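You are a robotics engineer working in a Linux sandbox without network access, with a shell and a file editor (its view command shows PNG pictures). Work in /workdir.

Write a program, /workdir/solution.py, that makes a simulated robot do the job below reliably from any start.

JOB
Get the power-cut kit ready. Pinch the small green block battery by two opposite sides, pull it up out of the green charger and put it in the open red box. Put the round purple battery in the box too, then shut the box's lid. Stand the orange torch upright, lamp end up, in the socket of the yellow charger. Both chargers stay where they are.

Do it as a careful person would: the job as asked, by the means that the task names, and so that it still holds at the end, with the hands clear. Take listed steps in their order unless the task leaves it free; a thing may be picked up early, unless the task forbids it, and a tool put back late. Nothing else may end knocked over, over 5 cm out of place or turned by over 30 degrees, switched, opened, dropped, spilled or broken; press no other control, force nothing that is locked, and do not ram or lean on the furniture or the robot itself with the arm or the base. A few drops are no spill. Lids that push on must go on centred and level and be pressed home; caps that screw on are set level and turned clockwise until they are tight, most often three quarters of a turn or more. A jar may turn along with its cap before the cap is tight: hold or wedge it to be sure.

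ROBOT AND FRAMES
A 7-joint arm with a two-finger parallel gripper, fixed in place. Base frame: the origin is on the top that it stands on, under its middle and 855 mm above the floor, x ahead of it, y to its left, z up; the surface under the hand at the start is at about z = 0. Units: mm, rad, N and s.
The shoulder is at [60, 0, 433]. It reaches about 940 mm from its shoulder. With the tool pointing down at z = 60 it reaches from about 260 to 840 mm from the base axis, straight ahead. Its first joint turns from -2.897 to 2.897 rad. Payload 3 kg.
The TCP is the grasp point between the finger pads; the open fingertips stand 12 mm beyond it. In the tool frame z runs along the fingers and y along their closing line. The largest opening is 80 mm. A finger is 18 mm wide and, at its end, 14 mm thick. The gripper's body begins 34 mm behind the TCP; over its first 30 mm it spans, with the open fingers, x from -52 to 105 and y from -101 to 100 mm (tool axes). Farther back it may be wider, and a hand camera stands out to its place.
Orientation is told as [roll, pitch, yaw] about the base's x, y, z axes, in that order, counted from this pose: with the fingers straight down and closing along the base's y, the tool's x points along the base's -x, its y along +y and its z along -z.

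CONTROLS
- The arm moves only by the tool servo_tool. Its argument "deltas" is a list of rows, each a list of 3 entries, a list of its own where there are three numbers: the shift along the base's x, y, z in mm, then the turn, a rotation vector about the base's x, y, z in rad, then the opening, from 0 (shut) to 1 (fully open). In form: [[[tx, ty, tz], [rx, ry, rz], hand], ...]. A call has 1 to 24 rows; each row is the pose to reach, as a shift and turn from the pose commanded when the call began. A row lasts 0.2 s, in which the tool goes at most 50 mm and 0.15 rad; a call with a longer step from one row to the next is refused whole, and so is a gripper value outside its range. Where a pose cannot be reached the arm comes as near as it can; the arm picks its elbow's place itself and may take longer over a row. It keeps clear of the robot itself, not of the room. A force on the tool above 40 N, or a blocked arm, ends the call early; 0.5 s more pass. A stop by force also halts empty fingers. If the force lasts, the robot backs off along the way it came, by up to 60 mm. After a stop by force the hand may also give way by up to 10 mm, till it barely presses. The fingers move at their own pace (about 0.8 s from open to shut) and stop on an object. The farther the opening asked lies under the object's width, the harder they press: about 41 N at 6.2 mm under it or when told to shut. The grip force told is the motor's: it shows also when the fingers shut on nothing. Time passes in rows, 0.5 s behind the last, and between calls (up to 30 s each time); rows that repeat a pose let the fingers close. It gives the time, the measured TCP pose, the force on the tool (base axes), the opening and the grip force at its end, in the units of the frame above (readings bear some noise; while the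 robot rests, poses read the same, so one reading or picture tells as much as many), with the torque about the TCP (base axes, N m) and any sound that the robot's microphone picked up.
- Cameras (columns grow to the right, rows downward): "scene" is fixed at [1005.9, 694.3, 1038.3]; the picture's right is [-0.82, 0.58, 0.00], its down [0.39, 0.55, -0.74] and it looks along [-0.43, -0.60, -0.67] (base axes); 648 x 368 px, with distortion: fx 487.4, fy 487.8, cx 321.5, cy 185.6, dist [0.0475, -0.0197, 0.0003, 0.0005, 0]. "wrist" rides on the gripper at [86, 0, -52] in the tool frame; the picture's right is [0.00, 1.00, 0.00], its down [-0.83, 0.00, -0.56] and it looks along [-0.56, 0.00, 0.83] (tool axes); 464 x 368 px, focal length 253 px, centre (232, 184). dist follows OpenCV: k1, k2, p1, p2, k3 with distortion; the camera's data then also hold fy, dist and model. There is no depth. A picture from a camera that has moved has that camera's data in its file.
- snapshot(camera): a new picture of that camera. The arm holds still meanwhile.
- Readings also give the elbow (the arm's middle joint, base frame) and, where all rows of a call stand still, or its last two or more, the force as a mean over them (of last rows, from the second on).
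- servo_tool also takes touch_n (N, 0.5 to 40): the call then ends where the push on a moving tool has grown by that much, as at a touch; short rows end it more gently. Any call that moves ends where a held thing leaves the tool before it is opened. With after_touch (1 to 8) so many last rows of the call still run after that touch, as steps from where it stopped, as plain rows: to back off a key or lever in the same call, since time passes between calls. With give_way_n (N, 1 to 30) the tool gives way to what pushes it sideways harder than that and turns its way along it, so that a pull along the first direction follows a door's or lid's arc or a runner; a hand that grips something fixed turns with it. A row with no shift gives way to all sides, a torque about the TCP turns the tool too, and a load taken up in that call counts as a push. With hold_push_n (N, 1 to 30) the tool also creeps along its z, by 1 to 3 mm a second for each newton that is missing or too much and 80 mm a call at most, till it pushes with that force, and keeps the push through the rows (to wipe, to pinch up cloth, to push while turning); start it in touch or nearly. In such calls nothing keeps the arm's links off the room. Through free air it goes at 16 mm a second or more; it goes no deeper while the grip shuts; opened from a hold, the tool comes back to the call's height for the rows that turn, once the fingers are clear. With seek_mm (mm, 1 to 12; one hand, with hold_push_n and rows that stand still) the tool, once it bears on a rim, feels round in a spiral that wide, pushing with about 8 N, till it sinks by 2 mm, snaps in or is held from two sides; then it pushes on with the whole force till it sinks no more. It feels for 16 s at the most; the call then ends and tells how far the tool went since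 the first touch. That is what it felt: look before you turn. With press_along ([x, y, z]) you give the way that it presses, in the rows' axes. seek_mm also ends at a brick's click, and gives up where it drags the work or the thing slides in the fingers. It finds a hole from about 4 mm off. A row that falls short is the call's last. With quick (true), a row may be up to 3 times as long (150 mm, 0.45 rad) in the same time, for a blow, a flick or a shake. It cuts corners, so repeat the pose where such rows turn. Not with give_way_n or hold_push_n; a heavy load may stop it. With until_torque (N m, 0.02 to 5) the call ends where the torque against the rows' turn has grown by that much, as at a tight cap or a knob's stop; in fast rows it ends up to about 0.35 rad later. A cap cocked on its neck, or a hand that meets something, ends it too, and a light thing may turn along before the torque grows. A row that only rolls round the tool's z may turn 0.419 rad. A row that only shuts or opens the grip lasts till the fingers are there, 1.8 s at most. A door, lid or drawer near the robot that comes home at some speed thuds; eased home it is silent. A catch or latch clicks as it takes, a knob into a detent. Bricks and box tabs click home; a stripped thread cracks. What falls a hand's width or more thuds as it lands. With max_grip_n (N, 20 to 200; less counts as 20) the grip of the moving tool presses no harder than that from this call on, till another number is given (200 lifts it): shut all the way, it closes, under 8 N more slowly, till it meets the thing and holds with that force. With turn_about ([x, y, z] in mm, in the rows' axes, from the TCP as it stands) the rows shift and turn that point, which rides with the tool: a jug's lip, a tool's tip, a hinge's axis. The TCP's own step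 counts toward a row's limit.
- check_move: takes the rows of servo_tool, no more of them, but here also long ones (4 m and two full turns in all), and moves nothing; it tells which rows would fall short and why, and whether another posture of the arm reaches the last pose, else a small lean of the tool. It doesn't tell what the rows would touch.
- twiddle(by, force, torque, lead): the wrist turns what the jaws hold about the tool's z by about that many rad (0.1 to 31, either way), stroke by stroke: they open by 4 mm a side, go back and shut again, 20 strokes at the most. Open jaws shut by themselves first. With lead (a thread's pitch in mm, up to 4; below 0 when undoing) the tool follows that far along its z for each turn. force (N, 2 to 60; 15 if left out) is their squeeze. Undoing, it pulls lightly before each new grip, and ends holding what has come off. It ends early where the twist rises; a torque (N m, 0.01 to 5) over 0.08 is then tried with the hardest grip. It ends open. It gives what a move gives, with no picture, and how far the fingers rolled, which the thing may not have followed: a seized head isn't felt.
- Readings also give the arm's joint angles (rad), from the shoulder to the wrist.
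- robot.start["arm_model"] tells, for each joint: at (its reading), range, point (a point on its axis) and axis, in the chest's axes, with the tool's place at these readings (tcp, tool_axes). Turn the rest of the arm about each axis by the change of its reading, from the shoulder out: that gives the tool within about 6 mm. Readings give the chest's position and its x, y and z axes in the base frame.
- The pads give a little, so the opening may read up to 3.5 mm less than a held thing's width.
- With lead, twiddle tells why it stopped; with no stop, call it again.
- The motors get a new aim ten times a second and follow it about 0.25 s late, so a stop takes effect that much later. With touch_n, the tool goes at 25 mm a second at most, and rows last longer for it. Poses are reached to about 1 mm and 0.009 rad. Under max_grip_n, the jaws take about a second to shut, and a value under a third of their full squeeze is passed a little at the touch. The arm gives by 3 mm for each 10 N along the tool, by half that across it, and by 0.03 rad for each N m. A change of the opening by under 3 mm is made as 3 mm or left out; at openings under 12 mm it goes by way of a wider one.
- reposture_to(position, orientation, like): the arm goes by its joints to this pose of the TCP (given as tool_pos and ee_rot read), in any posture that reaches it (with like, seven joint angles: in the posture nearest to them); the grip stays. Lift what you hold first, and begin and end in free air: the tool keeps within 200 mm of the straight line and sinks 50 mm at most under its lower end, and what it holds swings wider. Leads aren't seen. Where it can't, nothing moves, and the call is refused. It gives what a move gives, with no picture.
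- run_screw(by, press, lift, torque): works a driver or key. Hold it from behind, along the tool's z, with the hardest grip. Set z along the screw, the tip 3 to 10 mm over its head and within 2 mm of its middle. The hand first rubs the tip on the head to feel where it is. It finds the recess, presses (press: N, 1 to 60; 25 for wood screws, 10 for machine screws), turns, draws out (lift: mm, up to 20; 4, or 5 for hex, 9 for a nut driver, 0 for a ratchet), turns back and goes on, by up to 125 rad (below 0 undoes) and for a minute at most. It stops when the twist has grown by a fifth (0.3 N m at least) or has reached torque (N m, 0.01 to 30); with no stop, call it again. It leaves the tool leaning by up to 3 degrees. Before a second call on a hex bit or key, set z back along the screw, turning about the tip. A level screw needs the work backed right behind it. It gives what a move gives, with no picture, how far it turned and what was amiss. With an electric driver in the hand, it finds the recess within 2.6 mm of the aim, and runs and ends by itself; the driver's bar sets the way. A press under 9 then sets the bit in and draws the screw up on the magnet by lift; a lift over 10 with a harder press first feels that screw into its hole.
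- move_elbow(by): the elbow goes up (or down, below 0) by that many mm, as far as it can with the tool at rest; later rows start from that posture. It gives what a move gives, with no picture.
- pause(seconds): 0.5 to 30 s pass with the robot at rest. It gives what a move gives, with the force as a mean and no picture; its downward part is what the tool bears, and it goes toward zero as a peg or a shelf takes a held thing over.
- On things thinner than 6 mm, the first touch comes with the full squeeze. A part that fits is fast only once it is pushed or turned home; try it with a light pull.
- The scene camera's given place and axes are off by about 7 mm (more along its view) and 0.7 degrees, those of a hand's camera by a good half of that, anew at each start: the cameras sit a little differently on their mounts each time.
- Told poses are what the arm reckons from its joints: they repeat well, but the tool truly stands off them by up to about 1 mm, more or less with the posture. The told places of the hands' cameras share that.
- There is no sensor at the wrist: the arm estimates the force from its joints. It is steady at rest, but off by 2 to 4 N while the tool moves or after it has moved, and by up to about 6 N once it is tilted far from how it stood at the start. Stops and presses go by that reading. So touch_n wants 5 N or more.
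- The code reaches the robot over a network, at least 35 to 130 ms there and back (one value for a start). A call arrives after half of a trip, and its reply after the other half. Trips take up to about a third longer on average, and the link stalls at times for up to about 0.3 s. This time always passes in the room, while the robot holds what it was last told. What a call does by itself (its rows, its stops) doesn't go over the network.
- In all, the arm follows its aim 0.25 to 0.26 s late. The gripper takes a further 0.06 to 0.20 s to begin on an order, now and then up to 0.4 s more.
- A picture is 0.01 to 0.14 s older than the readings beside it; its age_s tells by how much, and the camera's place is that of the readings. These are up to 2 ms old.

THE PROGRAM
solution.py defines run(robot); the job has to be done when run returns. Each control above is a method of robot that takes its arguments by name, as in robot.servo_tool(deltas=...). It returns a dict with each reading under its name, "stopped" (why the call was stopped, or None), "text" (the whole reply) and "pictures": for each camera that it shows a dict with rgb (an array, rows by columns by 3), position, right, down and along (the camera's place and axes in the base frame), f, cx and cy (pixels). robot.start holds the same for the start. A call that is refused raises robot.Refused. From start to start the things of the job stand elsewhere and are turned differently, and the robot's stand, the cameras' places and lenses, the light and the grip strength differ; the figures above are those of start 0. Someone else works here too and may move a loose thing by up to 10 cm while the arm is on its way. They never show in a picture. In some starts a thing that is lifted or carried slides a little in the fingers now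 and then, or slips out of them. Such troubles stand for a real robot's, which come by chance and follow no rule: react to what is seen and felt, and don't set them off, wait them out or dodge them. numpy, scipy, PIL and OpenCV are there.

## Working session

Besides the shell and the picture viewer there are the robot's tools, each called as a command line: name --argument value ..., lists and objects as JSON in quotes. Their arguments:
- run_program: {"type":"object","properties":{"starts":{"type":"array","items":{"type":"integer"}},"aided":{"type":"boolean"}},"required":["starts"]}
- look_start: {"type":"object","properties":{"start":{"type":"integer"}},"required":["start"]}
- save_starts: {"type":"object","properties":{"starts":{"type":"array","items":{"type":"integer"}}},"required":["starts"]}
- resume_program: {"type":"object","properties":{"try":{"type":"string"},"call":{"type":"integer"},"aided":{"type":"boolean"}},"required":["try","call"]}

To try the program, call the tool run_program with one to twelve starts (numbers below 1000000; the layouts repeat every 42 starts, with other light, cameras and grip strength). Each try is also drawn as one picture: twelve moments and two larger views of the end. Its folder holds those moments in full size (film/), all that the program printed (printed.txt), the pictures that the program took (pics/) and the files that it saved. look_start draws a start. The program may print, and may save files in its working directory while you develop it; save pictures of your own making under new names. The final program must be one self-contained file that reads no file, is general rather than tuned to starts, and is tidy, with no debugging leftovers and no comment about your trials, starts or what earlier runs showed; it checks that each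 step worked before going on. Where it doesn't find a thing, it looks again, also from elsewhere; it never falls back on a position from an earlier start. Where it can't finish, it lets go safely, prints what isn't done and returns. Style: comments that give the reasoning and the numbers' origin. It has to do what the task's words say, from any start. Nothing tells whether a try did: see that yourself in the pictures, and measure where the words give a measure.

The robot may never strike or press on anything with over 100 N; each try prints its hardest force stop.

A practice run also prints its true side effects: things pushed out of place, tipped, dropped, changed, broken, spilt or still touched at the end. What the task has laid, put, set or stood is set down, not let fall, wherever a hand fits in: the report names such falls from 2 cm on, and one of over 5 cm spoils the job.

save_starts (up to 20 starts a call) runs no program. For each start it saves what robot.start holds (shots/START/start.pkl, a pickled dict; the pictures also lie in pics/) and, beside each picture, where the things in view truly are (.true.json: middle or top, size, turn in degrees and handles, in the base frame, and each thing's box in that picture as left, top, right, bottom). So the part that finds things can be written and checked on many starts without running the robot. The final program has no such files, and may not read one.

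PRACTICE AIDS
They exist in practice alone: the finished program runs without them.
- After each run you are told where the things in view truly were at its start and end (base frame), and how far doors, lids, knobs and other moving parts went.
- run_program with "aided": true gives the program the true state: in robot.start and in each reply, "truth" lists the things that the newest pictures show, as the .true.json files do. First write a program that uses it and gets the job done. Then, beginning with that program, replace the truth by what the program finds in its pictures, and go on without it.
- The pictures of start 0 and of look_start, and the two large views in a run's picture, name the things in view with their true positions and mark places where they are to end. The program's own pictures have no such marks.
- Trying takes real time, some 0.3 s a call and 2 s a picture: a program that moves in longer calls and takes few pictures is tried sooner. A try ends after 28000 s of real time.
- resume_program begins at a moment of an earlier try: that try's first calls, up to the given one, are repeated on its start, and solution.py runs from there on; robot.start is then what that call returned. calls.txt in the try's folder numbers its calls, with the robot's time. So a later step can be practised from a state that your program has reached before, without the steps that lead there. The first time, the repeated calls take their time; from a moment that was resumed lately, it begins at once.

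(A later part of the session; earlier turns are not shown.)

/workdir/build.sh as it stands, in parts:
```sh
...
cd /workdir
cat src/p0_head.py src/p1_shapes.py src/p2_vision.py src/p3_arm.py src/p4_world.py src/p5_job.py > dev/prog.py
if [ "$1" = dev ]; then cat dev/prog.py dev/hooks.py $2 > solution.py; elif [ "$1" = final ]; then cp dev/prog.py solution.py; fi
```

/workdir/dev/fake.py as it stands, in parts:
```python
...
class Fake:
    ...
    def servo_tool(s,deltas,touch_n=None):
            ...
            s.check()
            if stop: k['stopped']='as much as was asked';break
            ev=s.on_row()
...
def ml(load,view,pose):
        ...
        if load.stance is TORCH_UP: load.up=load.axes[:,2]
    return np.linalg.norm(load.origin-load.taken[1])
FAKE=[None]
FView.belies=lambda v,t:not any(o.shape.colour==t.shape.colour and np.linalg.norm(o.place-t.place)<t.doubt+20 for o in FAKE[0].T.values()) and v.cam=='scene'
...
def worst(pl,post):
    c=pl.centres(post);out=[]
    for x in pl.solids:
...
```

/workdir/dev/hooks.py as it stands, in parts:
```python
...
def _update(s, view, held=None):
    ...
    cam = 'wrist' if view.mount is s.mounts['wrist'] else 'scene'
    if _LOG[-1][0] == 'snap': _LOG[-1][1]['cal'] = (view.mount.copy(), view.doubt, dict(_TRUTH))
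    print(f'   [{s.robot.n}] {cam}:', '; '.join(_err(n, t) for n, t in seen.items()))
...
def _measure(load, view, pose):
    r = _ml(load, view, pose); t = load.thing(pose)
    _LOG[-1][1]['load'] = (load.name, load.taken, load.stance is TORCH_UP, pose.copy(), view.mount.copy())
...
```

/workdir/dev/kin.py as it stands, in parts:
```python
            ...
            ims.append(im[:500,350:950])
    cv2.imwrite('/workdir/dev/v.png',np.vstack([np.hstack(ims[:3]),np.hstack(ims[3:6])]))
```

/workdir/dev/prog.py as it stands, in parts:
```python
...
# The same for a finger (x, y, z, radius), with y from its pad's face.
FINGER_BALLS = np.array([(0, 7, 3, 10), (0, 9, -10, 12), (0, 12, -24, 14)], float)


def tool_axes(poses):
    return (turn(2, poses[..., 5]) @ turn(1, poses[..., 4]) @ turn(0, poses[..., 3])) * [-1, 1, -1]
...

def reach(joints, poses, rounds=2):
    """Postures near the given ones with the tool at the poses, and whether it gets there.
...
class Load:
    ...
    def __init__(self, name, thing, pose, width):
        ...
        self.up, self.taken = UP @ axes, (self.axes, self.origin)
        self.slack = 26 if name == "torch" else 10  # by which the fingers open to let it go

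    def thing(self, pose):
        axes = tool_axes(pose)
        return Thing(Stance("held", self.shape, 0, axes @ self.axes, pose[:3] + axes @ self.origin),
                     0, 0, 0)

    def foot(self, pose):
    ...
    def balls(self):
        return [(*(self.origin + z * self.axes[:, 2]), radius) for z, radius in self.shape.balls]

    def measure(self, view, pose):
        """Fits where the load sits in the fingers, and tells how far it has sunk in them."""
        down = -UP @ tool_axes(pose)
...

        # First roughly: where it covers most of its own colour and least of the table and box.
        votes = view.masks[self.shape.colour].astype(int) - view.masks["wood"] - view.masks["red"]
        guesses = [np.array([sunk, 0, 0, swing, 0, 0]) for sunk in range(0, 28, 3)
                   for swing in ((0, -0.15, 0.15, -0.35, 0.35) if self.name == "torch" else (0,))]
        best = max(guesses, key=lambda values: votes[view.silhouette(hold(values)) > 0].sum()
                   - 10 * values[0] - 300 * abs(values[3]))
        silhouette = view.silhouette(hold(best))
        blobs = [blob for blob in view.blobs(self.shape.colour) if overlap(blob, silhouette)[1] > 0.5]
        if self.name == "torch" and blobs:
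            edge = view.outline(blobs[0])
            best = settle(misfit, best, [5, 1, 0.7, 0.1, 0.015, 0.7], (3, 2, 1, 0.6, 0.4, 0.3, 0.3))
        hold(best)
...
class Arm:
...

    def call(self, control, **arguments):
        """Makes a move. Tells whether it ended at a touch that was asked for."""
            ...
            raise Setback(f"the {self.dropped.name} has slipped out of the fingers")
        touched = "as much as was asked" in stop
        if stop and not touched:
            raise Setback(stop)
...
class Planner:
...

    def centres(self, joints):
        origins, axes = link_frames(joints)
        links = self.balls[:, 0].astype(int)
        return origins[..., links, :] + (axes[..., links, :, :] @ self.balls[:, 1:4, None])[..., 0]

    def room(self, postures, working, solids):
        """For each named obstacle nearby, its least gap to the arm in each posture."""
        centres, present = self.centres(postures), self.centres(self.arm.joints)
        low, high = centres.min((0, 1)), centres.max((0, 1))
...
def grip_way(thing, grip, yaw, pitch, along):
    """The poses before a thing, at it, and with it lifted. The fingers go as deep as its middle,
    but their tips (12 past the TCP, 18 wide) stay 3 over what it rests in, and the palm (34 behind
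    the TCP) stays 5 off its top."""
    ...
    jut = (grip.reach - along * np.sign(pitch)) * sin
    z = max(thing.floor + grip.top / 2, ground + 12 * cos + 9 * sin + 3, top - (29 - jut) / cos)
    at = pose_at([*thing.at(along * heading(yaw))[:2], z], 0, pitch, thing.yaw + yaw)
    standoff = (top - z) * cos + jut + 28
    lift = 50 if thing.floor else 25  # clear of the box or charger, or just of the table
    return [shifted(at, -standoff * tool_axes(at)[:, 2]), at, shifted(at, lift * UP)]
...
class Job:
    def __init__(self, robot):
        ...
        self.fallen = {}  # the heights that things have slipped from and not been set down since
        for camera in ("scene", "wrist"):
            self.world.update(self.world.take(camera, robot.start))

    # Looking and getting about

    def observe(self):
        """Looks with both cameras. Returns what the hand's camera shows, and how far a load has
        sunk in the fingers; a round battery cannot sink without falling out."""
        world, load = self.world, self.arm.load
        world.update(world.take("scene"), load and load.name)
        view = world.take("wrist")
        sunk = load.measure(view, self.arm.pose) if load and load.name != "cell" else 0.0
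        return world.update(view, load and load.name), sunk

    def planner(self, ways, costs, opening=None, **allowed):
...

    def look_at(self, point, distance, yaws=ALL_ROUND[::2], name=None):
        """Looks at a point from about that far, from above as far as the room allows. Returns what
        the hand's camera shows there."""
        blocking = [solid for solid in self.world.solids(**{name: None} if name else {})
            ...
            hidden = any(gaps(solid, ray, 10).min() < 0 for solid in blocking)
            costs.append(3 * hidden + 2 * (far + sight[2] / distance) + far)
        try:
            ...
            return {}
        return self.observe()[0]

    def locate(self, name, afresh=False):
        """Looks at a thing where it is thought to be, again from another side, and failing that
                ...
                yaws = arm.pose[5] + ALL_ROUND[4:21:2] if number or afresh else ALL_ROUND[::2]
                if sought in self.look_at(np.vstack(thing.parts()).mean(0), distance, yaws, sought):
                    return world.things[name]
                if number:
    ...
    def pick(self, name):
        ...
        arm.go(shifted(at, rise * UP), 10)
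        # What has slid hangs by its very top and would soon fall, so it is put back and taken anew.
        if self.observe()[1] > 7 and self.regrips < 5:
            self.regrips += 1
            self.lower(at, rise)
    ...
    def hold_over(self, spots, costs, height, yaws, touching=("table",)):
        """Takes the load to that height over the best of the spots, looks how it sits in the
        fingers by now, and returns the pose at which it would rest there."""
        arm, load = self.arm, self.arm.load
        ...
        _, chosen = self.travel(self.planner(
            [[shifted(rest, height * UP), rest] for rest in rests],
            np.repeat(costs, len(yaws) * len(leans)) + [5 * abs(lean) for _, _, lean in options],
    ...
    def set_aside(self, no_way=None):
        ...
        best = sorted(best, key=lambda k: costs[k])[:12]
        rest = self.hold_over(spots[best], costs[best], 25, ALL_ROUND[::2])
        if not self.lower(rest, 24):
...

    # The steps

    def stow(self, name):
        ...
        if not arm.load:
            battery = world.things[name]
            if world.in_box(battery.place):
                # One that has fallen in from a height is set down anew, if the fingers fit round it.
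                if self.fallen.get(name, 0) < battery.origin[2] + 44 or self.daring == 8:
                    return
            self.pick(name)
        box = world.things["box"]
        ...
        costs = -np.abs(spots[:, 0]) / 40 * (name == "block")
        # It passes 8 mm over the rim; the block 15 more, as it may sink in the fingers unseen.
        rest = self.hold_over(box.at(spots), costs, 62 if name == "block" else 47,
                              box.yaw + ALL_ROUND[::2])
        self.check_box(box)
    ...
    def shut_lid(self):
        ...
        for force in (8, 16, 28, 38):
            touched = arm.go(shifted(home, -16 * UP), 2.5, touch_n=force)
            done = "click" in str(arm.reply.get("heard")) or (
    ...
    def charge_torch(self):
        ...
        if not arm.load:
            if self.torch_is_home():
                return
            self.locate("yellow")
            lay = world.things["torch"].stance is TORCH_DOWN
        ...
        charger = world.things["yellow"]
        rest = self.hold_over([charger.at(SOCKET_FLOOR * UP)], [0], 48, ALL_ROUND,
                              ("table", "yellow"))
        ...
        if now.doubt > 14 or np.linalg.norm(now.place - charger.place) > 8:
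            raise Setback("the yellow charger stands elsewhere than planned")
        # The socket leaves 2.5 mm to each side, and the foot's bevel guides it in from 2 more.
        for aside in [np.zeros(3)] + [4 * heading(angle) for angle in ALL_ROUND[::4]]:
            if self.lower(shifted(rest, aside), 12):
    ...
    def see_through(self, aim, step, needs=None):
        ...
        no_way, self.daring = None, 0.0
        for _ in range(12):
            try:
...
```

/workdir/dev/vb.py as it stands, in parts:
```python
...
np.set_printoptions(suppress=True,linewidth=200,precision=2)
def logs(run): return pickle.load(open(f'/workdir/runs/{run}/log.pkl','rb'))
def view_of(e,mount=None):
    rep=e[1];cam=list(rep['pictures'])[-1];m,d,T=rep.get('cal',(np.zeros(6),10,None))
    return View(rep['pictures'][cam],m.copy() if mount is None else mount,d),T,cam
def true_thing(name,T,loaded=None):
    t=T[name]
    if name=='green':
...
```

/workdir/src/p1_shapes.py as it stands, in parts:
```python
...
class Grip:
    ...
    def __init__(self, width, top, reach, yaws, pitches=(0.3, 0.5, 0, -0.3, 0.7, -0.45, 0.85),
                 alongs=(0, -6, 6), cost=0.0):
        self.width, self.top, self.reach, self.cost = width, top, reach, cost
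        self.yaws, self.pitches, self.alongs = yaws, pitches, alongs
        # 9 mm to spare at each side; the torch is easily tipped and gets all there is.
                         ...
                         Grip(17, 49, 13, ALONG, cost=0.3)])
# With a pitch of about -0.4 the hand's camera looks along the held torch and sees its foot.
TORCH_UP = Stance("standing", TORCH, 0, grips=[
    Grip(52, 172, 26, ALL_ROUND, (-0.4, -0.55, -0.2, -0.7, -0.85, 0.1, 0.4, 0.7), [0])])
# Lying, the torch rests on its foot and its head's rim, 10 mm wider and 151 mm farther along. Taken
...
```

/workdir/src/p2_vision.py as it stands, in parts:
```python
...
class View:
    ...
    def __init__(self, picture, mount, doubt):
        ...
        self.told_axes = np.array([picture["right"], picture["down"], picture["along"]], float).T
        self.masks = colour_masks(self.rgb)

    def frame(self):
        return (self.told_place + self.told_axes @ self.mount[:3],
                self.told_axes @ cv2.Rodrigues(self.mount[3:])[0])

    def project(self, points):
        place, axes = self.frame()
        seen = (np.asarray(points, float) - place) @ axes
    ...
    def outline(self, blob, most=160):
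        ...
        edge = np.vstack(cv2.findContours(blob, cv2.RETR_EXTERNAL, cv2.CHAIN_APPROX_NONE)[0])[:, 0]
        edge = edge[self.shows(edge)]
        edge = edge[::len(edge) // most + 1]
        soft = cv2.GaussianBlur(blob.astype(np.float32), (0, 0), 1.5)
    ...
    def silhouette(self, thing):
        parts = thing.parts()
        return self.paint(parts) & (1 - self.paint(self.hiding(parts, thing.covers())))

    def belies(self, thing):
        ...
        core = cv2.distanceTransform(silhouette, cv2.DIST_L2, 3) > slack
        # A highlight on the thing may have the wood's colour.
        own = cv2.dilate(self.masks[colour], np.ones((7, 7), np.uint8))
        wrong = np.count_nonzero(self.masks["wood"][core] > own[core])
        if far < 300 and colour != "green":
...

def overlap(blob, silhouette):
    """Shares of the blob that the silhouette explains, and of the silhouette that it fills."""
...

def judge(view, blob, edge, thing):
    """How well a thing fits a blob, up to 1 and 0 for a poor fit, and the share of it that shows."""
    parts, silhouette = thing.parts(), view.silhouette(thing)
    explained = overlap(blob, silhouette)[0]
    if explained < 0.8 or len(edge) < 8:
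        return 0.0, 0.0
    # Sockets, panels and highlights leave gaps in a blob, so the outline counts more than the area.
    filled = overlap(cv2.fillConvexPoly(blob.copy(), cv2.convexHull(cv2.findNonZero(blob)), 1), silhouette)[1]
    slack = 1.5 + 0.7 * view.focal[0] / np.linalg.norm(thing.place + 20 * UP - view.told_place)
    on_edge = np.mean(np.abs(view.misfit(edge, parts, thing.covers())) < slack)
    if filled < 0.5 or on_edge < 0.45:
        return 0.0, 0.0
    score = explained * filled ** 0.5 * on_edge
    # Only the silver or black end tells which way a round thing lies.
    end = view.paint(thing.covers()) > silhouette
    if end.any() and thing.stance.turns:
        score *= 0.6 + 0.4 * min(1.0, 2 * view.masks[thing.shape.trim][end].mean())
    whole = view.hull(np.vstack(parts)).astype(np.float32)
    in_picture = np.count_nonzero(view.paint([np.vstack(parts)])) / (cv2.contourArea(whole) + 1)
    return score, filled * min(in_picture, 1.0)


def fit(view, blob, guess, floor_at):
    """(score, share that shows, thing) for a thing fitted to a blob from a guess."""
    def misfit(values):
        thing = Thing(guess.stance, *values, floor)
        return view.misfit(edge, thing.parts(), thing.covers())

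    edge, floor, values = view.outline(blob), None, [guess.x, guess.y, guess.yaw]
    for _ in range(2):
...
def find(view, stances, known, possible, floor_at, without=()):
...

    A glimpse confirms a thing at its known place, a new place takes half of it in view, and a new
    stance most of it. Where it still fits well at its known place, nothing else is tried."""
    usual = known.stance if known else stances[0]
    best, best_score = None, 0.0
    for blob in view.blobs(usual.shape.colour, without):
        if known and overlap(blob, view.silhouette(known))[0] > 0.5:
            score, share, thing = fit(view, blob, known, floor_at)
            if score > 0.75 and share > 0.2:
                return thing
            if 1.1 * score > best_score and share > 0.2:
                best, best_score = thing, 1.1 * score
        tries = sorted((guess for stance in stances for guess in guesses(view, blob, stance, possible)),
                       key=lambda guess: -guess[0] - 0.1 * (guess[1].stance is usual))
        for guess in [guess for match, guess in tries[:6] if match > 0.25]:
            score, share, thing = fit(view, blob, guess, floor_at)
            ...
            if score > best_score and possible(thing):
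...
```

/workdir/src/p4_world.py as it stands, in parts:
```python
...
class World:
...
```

View /tmp/v.png

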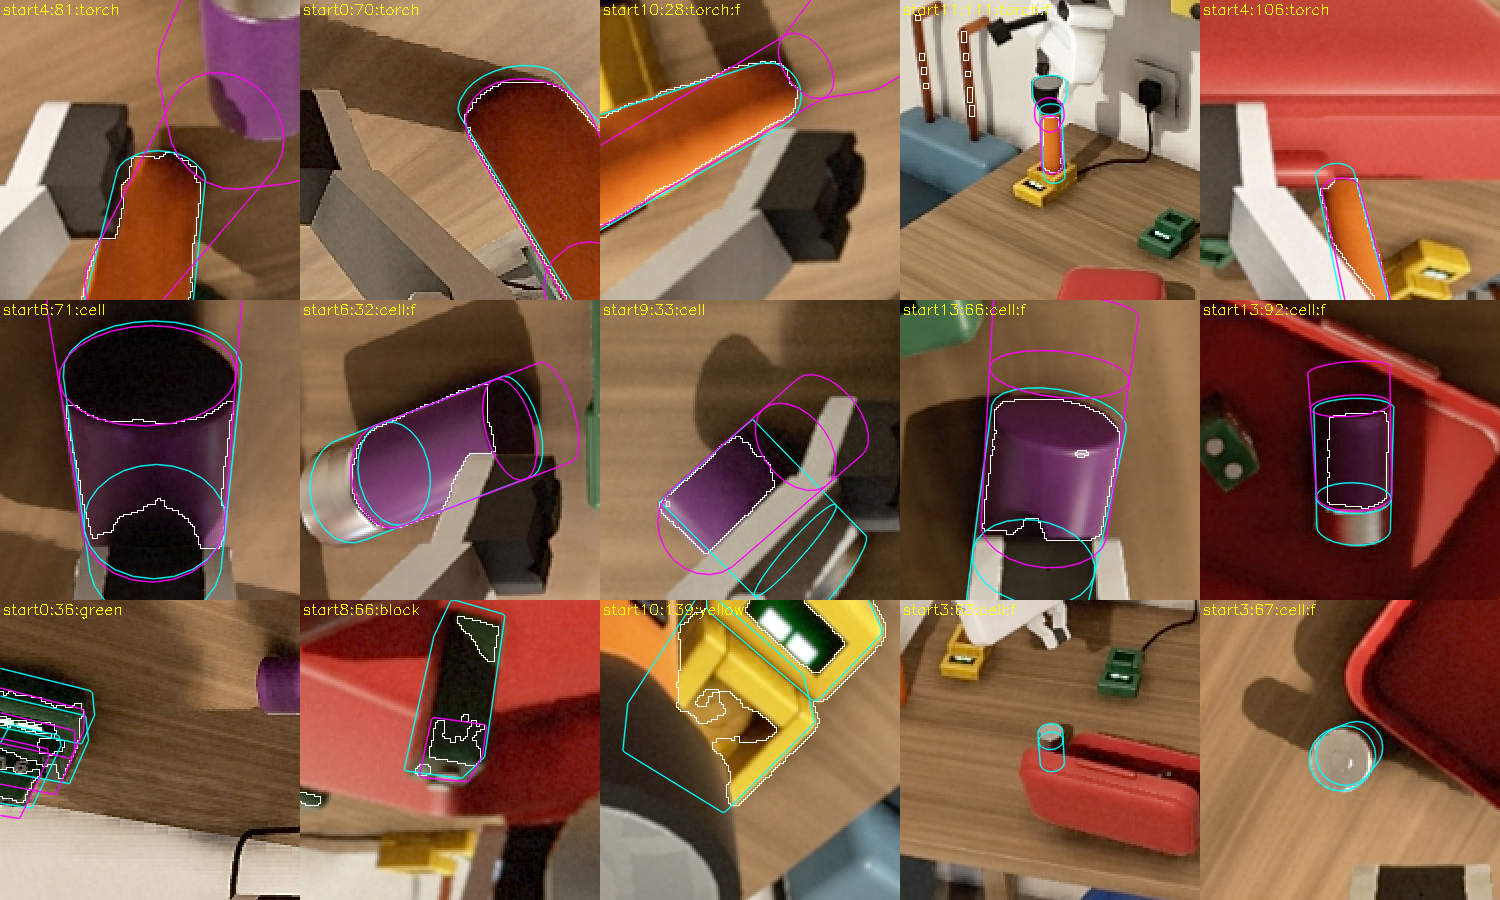

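```bash
cd /workdir; cat > /tmp/e.py <<'E'
import sys; sys.path.insert(0,'/workdir/dev')
from ed import sub
S,V,A,W,J=['src/%s.py'%n for n in('p1_shapes','p2_vision','p3_arm','p4_world','p5_job')]
# ---- vision
sub(V,'''        self.masks = colour_masks(self.rgb)
''','''        self.masks = colour_masks(self.rgb)
        self.open = np.ones(self.rgb.shape[:2], np.uint8)  # where nothing of the robot is in front

    def hide(self, parts):
        """Leaves out of account what these convex parts cover."""
        self.open &= 1 - self.paint(parts)
        self.masks = {colour: mask & self.open for colour, mask in self.masks.items()}
''')
sub(V,'''        edge = edge[self.shows(edge)]
''','''        clear = cv2.erode(self.open, np.ones((7, 7), np.uint8))[edge[:, 1], edge[:, 0]] > 0
        edge = edge[self.shows(edge) & clear]
''')
sub(V,'''        return self.paint(parts) & (1 - self.paint(self.hiding(parts, thing.covers())))''',
'''        return self.paint(parts) & self.open & (1 - self.paint(self.hiding(parts, thing.covers())))''')
sub(V,'''        # A highlight on the thing may have the wood's colour.
        own = cv2.dilate(self.masks[colour], np.ones((7, 7), np.uint8))
''','''        # A highlight on the thing, or the floor of its socket, may have the wood's colour.
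        own = cv2.dilate(filled_in(self.masks[colour] & silhouette), np.ones((7, 7), np.uint8))
''')
sub(V,'''def overlap(blob, silhouette):''','''def filled_in(mask):
    """A mask with its gaps and bays filled."""
    if not mask.any():
        return mask
    return cv2.fillConvexPoly(mask.copy(), cv2.convexHull(cv2.findNonZero(mask)), 1)


def overlap(blob, silhouette):''')
s=open('/workdir/'+V).read()
a=s.index('def judge(');b=s.index('def fit(')
s=s[:a]+'''def judge(view, blob, edge, thing):
    """How well a thing fits a blob, up to 1 and 0 for a poor fit, and the share of it that shows."""
    parts, covers, silhouette = thing.parts(), thing.covers(), view.silhouette(thing)
    explained, filled = overlap(blob, silhouette)[0], overlap(filled_in(blob), silhouette)[1]
    if explained < 0.8 or filled < 0.5 or len(edge) < 8:
        return 0.0, 0.0
    # An outline point counts as on the edge within 1.5 px, and 0.7 mm more for the shape's error.
    slack = 1.5 + 0.7 * view.focal[0] / np.linalg.norm(thing.place + 20 * UP - view.told_place)
    on_edge = np.mean(np.abs(view.misfit(edge, parts, covers)) < slack)
    score = explained * filled ** 0.5 * on_edge * (on_edge > 0.45)
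    # Only the silver or black end tells which way a round thing lies.
    end = (view.paint(covers) & view.open) > silhouette
    if end.any():
        score *= 0.6 + 0.4 * min(1.0, 2 * view.masks[thing.shape.trim][end].mean())
        score *= np.clip(2.2 - 3 * (view.masks["wood"] | view.masks["red"])[end].mean(), 0, 1)
    whole = np.vstack(parts + covers)
    area = cv2.contourArea(view.hull(whole).astype(np.float32)) + 1
    return score, filled * min(np.count_nonzero(view.paint([whole]) & view.open) / area, 1.0)


'''+s[b:]
a=s.index('    A glimpse confirms');
s=s[:a]+'''    A glimpse confirms a thing at its known place, a new place takes half of it in view, and a new
    stance most of it. A blob that its known place accounts for is not taken for anything else."""
    usual = known.stance if known else stances[0]
    best, best_score = None, 0.0
    for blob in view.blobs(usual.shape.colour, without):
        explained = overlap(blob, view.silhouette(known))[0] if known else 0.0
        if explained > 0.5:
            score, share, thing = fit(view, blob, known, floor_at)
            if score > 0.75 and share > (0.2 if known.doubt < LOST else 0.45):
                return thing
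            if (1.1 * score > best_score and share > 0.2 and known.doubt < LOST
                    and np.linalg.norm(thing.place - known.place) < thing.doubt + known.doubt):
                best, best_score = thing, 1.1 * score
            if explained > 0.9 and known.doubt < 15:
                continue
'''+s[s.index('        tries = sorted((guess',a):]
open('/workdir/'+V,'w').write(s)
sub(V,'''        return view.misfit(edge, thing.parts(), thing.covers())

    edge, floor''','''        return view.misfit(edge, thing.parts(), thing.covers())

    edge, floor''')
# ---- shapes
sub(S,'''alongs=(0, -6, 6), cost=0.0):
        self.width, self.top, self.reach, self.cost = width, top, reach, cost
''','''alongs=(0, -6, 6), cost=0.0, depth=None):
        self.width, self.top, self.reach, self.cost = width, top, reach, cost
        self.depth = depth or top / 2  # how far under the top the pads' middle may go
''')
sub(S,'''# With a pitch of about -0.4 the hand's camera looks along the held torch and sees its foot.
TORCH_UP = Stance("standing", TORCH, 0, grips=[
    Grip(52, 172, 26, ALL_ROUND, (-0.4, -0.55, -0.2, -0.7, -0.85, 0.1, 0.4, 0.7), [0])])''',
'''# It is held by the upper 21 mm of its head, which are straight. With the hand about upright, the
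# hand's camera sees the whole torch and the socket under it.
TORCH_UP = Stance("standing", TORCH, 0, grips=[
    Grip(52, 172, 26, ALL_ROUND, (-0.15, 0.1, -0.35, -0.55, 0.35, -0.7, -0.85, 0.7), [0], depth=20)])''')
sub(J,'z = max(thing.floor + grip.top / 2,','z = max(top - grip.depth,')
sub(J,'''The fingers go as deep as its middle,
    but their tips''','''The fingers go deep,
    but their tips''')
sub(J,'''    lift = 50 if thing.floor else 25  # clear of the box or charger, or just of the table''',
'''    lift = 50 if thing.floor else 30  # clear of the box or charger, or just of the table''')
# ---- arm
sub(A,'''        self.slack = 26 if name == "torch" else 10  # by which the fingers open to let it go
''','''        self.slack = 26 if name == "torch" else 10  # by which the fingers open to let it go
        # How far it can sink in the fingers, unseen, before it would fall out, and how far it has.
        self.play, self.sunk = {"torch": 32, "block": 20, "cell": 0}[name], 0.0

    def sag(self):
        return max(self.play - self.sunk, 0)
''')
sub(A,'''        return [(*(self.origin + z * self.axes[:, 2]), radius) for z, radius in self.shape.balls]
''','''        """Balls round it in the tool's frame, the last where its foot would be if it sank."""
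        balls = [(*(self.origin + z * self.axes[:, 2]), radius) for z, radius in self.shape.balls]
        lowest = min(balls, key=lambda ball: self.up @ ball[:3])
        return balls + [(*(lowest[:3] - max(self.sag() - 6, 0) * self.up), lowest[3])]
''')
sub(A,'''        """Fits where the load sits in the fingers, and tells how far it has sunk in them."""''','''        """Fits where the load sits in the fingers."""''')
sub(A,'''        # First roughly: where it covers most of its own colour and least of the table and box.
        votes = view.masks[self.shape.colour].astype(int) - view.masks["wood"] - view.masks["red"]
        guesses = [np.array([sunk, 0, 0, swing, 0, 0]) for sunk in range(0, 28, 3)
                   for swing in ((0, -0.15, 0.15, -0.35, 0.35) if self.name == "torch" else (0,))]
''','''        # First roughly: where it covers most of its own colour. The block may be black in the hand's
        # shade, so only the table and the box speak against it.
        own, torch = view.masks[self.shape.colour].astype(int), self.name == "torch"
        votes = own - (1 - own if torch else view.masks["wood"] + view.masks["red"])
        guesses = [np.array([sunk, 0, 0, swing, 0, 0]) for sunk in range(0, self.play + 7, 3)
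                   for swing in (np.arange(-4, 5) * 0.1 if torch else [0])]
''')
sub(A,'if self.name == "torch" and blobs:','if torch and blobs:')
sub(A,'''        hold(best)
        if self.stance is TORCH_UP:
            self.up = self.axes[:, 2]
        return best[0]
''','''        hold(best)
        self.sunk = best[0]
        if self.stance is TORCH_UP:
            self.up = self.axes[:, 2]
''')
sub(A,'''        touched = "as much as was asked" in stop
''','''        # A catch that snaps through may take the force past the robot's own limit at one stroke.
        touched = "touch_n" in arguments and "the force on the tool" in stop
''')
sub(A,'''    def call(self, control''','''    def outline(self, whole):
        """Convex parts that enclose the two fingers, or the whole arm."""
        if whole:
            return [centre + radius * GLOBE for centre, radius
                    in zip(ball_centres(ARM_BALLS, self.joints), ARM_BALLS[:, 4])]
        finger = np.array([(x, y + self.width / 2, z) for x in (-10, 10) for y, z in FINGER_SIDE])
        return [finger * [1, side, 1] @ tool_axes(self.pose).T + self.pose[:3] for side in (-1, 1)]

    def call(self, control''')
sub(A,'''-24, 14)], float)
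''','''-24, 14)], float)
FINGER_SIDE = [(0, 13), (15, 13), (28, -45), (0, -45)]  # its corners (y, z) as the camera sees it
GLOBE = lathe((0.5, -0.87), (1, 0), (0.5, 0.87))
''')
sub(A,'''def reach(joints''','''def ball_centres(balls, joints):
    origins, axes = link_frames(joints)
    links = balls[:, 0].astype(int)
    return origins[..., links, :] + (axes[..., links, :, :] @ balls[:, 1:4, None])[..., 0]


def reach(joints''')
sub(A,'''    def centres(self, joints):
        origins, axes = link_frames(joints)
        links = self.balls[:, 0].astype(int)
        return origins[..., links, :] + (axes[..., links, :, :] @ self.balls[:, 1:4, None])[..., 0]

''','')
sub(A,'centres, present = self.centres(postures), self.centres(self.arm.joints)','centres, present = (ball_centres(self.balls, joints) for joints in (postures, self.arm.joints))')
sub('dev/fake.py','pl.centres(post)','ball_centres(pl.balls,post)')
sub('dev/fake.py','    return np.linalg.norm(load.origin-load.taken[1])','    load.sunk=np.linalg.norm(load.origin-load.taken[1])')
sub('dev/fake.py',"FAKE=[None]","FAKE=[None];FView.hide=lambda v,p:None")
sub('dev/fake.py',"k['stopped']='as much as was asked'","k['stopped']='the force on the tool changed by as much as was asked'")
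sub('dev/hooks.py','r = _ml(load, view, pose);','_ml(load, view, pose); r = load.sunk;')
sub('dev/hooks.py',"= (view.mount.copy(), view.doubt, dict(_TRUTH))","= (view.mount.copy(), view.doubt, dict(_TRUTH)); _LOG[-1][1]['open'] = np.packbits(view.open)")
# ---- world
sub(W,'''        if name in CHARGERS and "box" in self.things:''','''        if thing.stance is BOX_DOWN and name in self.things:  # shut, it looks alike both ways round
            if np.cos(thing.yaw - self.things[name].yaw) < 0:
                return False
        if name in CHARGERS and "box" in self.things:''')
# ---- job
sub(J,'''        """Looks with both cameras. Returns what the hand's camera shows, and how far a load has
        sunk in the fingers; a round battery cannot sink without falling out."""
        world, load = self.world, self.arm.load
        world.update(world.take("scene"), load and load.name)
        view = world.take("wrist")
        sunk = load.measure(view, self.arm.pose) if load and load.name != "cell" else 0.0
        return world.update(view, load and load.name), sunk
''','''        """Looks with both cameras, also at the load. Returns what the hand's camera shows."""
        world, arm, load = self.world, self.arm, self.arm.load
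        for camera in ("scene", "wrist"):
            view = world.take(camera, reply)
            view.hide(arm.outline(whole=camera == "scene"))
            if load:
                if load.play and camera == "wrist":
                    load.measure(view, arm.pose)
                view.hide(load.thing(arm.pose).parts() + load.thing(arm.pose).covers())
            seen = world.update(view, load and load.name)
        return seen
''')
sub(J,'def observe(self):','def observe(self, reply=None):')
sub(J,'''        for camera in ("scene", "wrist"):
            self.world.update(self.world.take(camera, robot.start))
''','''        self.observe(robot.start)
''')
sub(J,'return self.observe()[0]','return self.observe()')
sub(J,'''        if self.observe()[1] > 7 and''','''        self.observe()
        if arm.load.sunk > 7 and''')
sub(J,'''        # What has slid hangs by its very top and would soon fall, so it is put back and taken anew.
        self.observe()
''','''        self.observe()
        # What has slid hangs by its very top and swings easily, so it is put back and taken anew.
''')
sub(J,'yaws=ALL_ROUND[::2], name=None):','yaws=ALL_ROUND[::2], name=None, slant=0.0):')
sub(J,'''from above as far as the room allows. Returns what
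        the hand's camera shows there."""''','''at that slant from above as far as the room
        allows. Returns what the hand's camera shows there."""''')
sub(J,'costs.append(3 * hidden + 2 * (far + sight[2] / distance) + far)','costs.append(3 * hidden + far + 3 * abs(np.cos(slant) + sight[2] / (far * distance)))')
sub(J,'''                if sought in self.look_at(np.vstack(thing.parts()).mean(0), distance, yaws, sought):
''','''                # From straight above, what stands on end shows nothing but its end.
                slant = 0.6 * (number % 2 if thing.stance.turns else 1)
                middle = np.vstack(thing.parts() + thing.covers()).mean(0)
                if sought in self.look_at(middle, distance, yaws, sought, slant):
''')
sub(J,'''        """Takes the load to that height over the best of the spots, looks how it sits in the
        fingers by now, and returns the pose at which it would rest there."""''','''        """Takes the load over the best of the spots, to that height even if it sinks on the way.
        Looks how it sits in the fingers by then, and returns the pose at which it would rest."""''')
sub(J,'shifted(rest, height * UP), rest]','shifted(rest, (height + load.sag()) * UP), rest]')
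sub(J,'costs[best], 25, ALL_ROUND[::2])','costs[best], 18, ALL_ROUND[::2])')
sub(J,'''        # It passes 8 mm over the rim; the block 15 more, as it may sink in the fingers unseen.
        rest = self.hold_over(box.at(spots), costs, 62 if name == "block" else 47,
                              box.yaw + ALL_ROUND[::2])''','''        rest = self.hold_over(box.at(spots), costs, 47, box.yaw + ALL_ROUND[::2])  # 8 over the rim''')
sub(J,'''[0], 48, ALL_ROUND,''','''[0], 36, ALL_ROUND,''')
sub(J,'''            raise Setback("the yellow charger stands elsewhere than planned")
''','''            raise Setback("the yellow charger stands elsewhere than planned")
        rest = shifted(rest, now.place - charger.place)
''')
sub(J,'''            battery = world.things[name]
            if world.in_box(battery.place):
                # One that has fallen in from a height is set down anew, if the fingers fit round it.
                if self.fallen.get(name, 0) < battery.origin[2] + 44 or self.daring == 8:
                    return
''','''            if world.in_box(world.things[name].place) and not self.needs_setting_down(name):
                return
''')
sub(J,'''    # The steps
''','''    def needs_setting_down(self, name):
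        """What has fallen into its place from a height is set down anew, if the hand gets at it."""
        return self.fallen.get(name, 0) > self.world.things[name].origin[2] + 44 and self.daring < 8

    # The steps
''')
sub(J,'''            if self.torch_is_home():
                return
''','''            if self.torch_is_home() and not self.needs_setting_down("torch"):
                return
''')
sub(J,'arm.go(shifted(home, -16 * UP), 2.5, touch_n=force)','arm.go(shifted(home, -(3 + 0.3 * force) * UP), 2, touch_n=force)')
sub(J,'for _ in range(12):','for _ in range(20):')
sub('dev/vb.py',"    return View(rep['pictures'][cam],m.copy() if mount is None else mount,d),T,cam","""    v=View(rep['pictures'][cam],m.copy() if mount is None else mount,d)
    if 'open' in rep:
        v.open=np.unpackbits(rep['open'])[:v.open.size].reshape(v.open.shape);v.hide([])
    elif 'state' in rep: v.hide(Arm(type('R',(),{'start':rep['state']})).outline(cam=='scene'))
    return v,T,cam""")
sub('dev/vb.py',"def logs(run): return pickle.load(open(f'/workdir/runs/{run}/log.pkl','rb'))","""def logs(run):
    L=pickle.load(open(f'/workdir/runs/{run}/log.pkl','rb'))
    for e in L:
        if e[0]!='snap': st=e[1]
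        else: e[1]['state']=st
    return L""")
E
python /tmp/e.py; ./build.sh; cd dev; python - <<'E'
from vb import *
from sheet import sheet
ims=[]
for run,n in(('012_start4',81),('012_start6',71),('012_start1',228),('012_start9',33),('012_start1',129),('012_start9',24)):
    v,T,cam=view_of(logs(run)[n]);im=v.rgb.copy();im[v.open>cv2.erode(v.open,np.ones((3,3),np.uint8))]=(0,255,255);ims.append(cv2.resize(im,None,fx=.7,fy=.7,interpolation=cv2.INTER_AREA))
sheet(ims,3,'/tmp/v.png')
E
```

```text
(no output)
```

View /tmp/v.png

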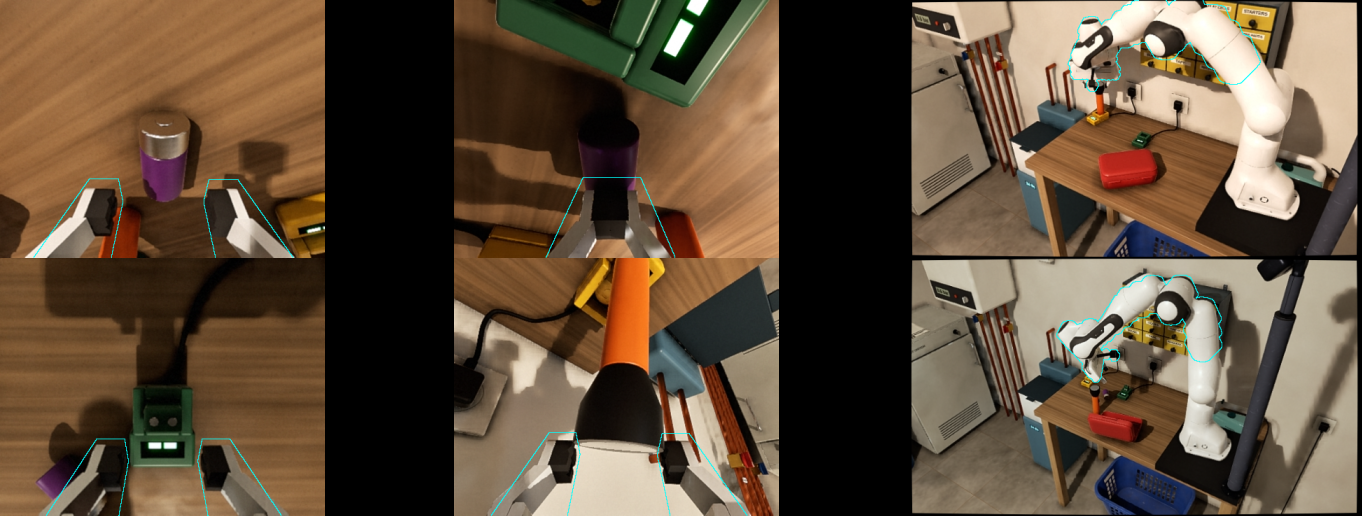

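```bash
cd /workdir; python - <<'E'
import sys; sys.path.insert(0,'/workdir/dev')
from ed import sub
A='src/p3_arm.py'
sub(A,'FINGER_SIDE = [(0, 13), (15, 13), (28, -45), (0, -45)]  # its corners (y, z) as the camera sees it','FINGER_SIDE = [(0, -12), (0, 11), (15, 11), (30, -45), (10, -45)]  # its corners (y, z)')
sub(A,'for x in (-10, 10) for y, z','for x in (-9, 9) for y, z')
E
./build.sh; cd dev; export OMP_NUM_THREADS=1 OPENBLAS_NUM_THREADS=1; (python t_bench.py 012_start{1,4,6,9} > /tmp/b1 2>&1 & python t_bench.py 012_start{10,11,13} 011_start{0,8} > /tmp/b2 2>&1; wait); cat /tmp/b1 /tmp/b2; cat > t_load.py <<'E'
from vb import *
for run in sys.argv[1:]:
    out=[]
    for n,e in enumerate(logs(run)):
        if 'load' not in e[1]: continue
        name,taken,up,pose,m=e[1]['load'];v,T,cam=view_of(e);v=View(e[1]['pictures']['wrist'],m,2);v.hide(Arm(type('R',(),{'start':e[1]['state']})).outline(False))
        ld=Load(name,Thing(TORCH_UP if name=='torch' else BLOCK_UP,0,0,0),pose,50);ld.taken=taken;ld.up=taken[0][:,2]
        ld.measure(v,pose);t=ld.thing(pose);c=t.origin+86*t.axes[:,2]*(name=='torch')
        out.append(f'{n}{name[0]} s{ld.sunk:.0f} e{np.round(c-T[name][:3]).astype(int)} t{np.degrees(np.arccos(t.axes[2,2])):.0f}/{T[name][4]}')
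    print(run,'; '.join(out))
E
python t_load.py 012_start{1,4,10,11,13} 011_start0
```

```text
012_start1 20:cell/fw  e16 y1.5 d3; 67:cell/fw  e22 y0.1 d3; 84:yellow/fs miss; 168:yellow/w BELIE; 228:torch/ts  e16 y0.0 d12; 228:torch/fs  e39 y0.0 d11
012_start4 27:green/fs miss; 39:green/tw miss; 72:cell/fw miss; 105:box/ts miss; 105:box/fs miss; 106:torch/tw  e27 y0.0 d19; 106:torch/fw lying e96 y0.8 d5
012_start6 5:box/fw  e27 y3.1 d16; 24:green/fw  e9 y0.0 d4; 32:cell/fw  e15 y0.0 d2; 38:green/fw miss; 71:cell/fw  e16 y0.0 d2; 76:cell/fw  e7 y0.0 d3; 79:cell/fw  e16 y0.0 d2; 105:cell/fw  e11 y0.0 d3; 105:block/tw  e2 y0.4 d4; 105:block/fw  e3 y1.0 d7
012_start9 33:cell/fw  e18 y1.6 d11; 39:cell/fw  e19 y1.5 d8; 77:torch/fw lying e85 y0.3 d3; 77:block/fw  e15 y0.0 d8; 96:torch/tw  e8 y0.0 d3; 96:torch/fw  e8 y0.0 d3; 129:torch/fs  e22 y0.0 d14
track {'torch': [56, 0, 3, 0], 'cell': [50, 0, 0, 0], 'block': [2, 0, 1, 0], 'box': [63, 1, 0, 0], 'yellow': [69, 0, 0, 1], 'green': [33, 1, 0, 0]}
fresh {'torch': [56, 0, 5, 0], 'cell': [50, 1, 9, 0], 'block': [2, 0, 2, 0], 'box': [63, 1, 1, 0], 'yellow': [69, 1, 0, 0], 'green': [33, 2, 1, 0]}
012_start10 18:torch/fw miss; 23:cell/fw  e19 y1.5 d7; 57:box/fs miss; 63:box/fs miss; 70:block/fw  e23 y1.0 d12; 139:yellow/w BELIE; 165:yellow/fs miss
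012_start11 72:torch/fs miss; 73:torch/fw lying e68 y0.8 d3; 111:torch/fs lying e119 y0.8 d11
012_start13 
011_start0 36:green/fw  e26 y0.1 d9; 42:box/fs miss; 42:green/fs miss; 43:green/fw  e9 y1.4 d4; 70:cell/tw miss; 76:yellow/w BELIE; 86:block/fw  e3 y0.9 d5; 93:torch/w BELIE; 93:cell/fw  e11 y0.0 d3
011_start8 27:cell/ts  e23 y1.0 d16; 27:cell/fs  e23 y1.0 d16; 66:block/fw flat e117 y0.1 d3
track {'torch': [69, 0, 0, 1], 'cell': [56, 1, 1, 0], 'block': [2, 0, 0, 0], 'box': [72, 0, 0, 0], 'yellow': [86, 0, 0, 2], 'green': [32, 0, 0, 0]}
fresh {'torch': [69, 2, 2, 0], 'cell': [56, 0, 3, 0], 'block': [2, 0, 3, 0], 'box': [72, 3, 0, 0], 'yellow': [86, 1, 0, 0], 'green': [32, 1, 2, 0]}
012_start1 34b s0 e[ 1 -2  0] t0/0; 38b s0 e[-1  1  0] t0/0; 125t s0 e[0 1 0] t0/0; 129t s33 e[-2  2 -2] t13/9; 132t s28 e[-3  3  2] t6/5; 135t s30 e[-1  2  0] t11/12; 168t s28 e[-1  0  1] t16/19; 191t s-1 e[-2  3  2] t87/86; 198t s-3 e[ 0 -1 -1] t2/1; 219t s0 e[-1  1  0] t0/0; 222t s0 e[ 0  1 -1] t0/0
012_start4 45b s9 e[ 0  6 -9] t0/0; 49b s9 e[ 5  0 -9] t0/0; 140t s25 e[-1  1  0] t0/0; 160t s-0 e[-2  2  0] t0/0; 163t s-1 e[-1  2  0] t0/0
012_start10 43b s0 e[ 0 -3  1] t0/0; 47b s0 e[-2  1  0] t0/0; 116t s12 e[ 2 -1  0] t0/1; 135t s-0 e[ 1 -1  0] t0/0; 156t s17 e[1 0 0] t1/1; 177t s-0 e[ 1 -1  0] t0/0; 181t s0 e[2 0 0] t0/0; 200t s21 e[ 2 -1  0] t0/0; 219t s22 e[ 1 -1  0] t1/1; 238t s-0 e[ 1 -1  0] t0/0; 242t s0 e[ 1 -1 -1] t0/0
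012_start11 31b s0 e[0 2 0] t0/0; 36b s3 e[-1 -1 -4] t0/0; 102t s0 e[0 2 0] t0/0; 105t s0 e[ 0  2 -1] t0/0
012_start13 35b s0 e[-1 -1 -1] t0/0; 44b s0 e[1 1 1] t0/0; 124t s0 e[ 1  0 -1] t0/0; 127t s0 e[ 1  0 -1] t1/0
011_start0 31t s-0 e[ 1 -1  0] t1/0; 36t s0 e[ 1 -1  0] t1/2; 55b s0 e[ 0  2 -1] t0/0; 58b s0 e[2 1 0] t0/0; 116t s22 e[ 0 -3  2] t0/0; 134t s-3 e[ 0 -2  2] t0/0; 138t s-3 e[-2  0  3] t1/1
```

```bash
cd /workdir && ls && cat build.sh && wc -l src/*.py
```

```text
build.sh
dev
pics
runs
shots
solution.py
src
src_v1
src_v2
start0
#!/bin/sh
# dev only: concatenates the parts; "./build.sh dev" appends the practice hooks
cd /workdir
cat src/p0_head.py src/p1_shapes.py src/p2_vision.py src/p3_arm.py src/p4_world.py src/p5_job.py > dev/prog.py
if [ "$1" = dev ]; then cat dev/prog.py dev/hooks.py $2 > solution.py; elif [ "$1" = final ]; then cp dev/prog.py solution.py; fi
   46 src/p0_head.py
  195 src/p1_shapes.py
  306 src/p2_vision.py
  437 src/p3_arm.py
  183 src/p4_world.py
  520 src/p5_job.py
 1687 total
```

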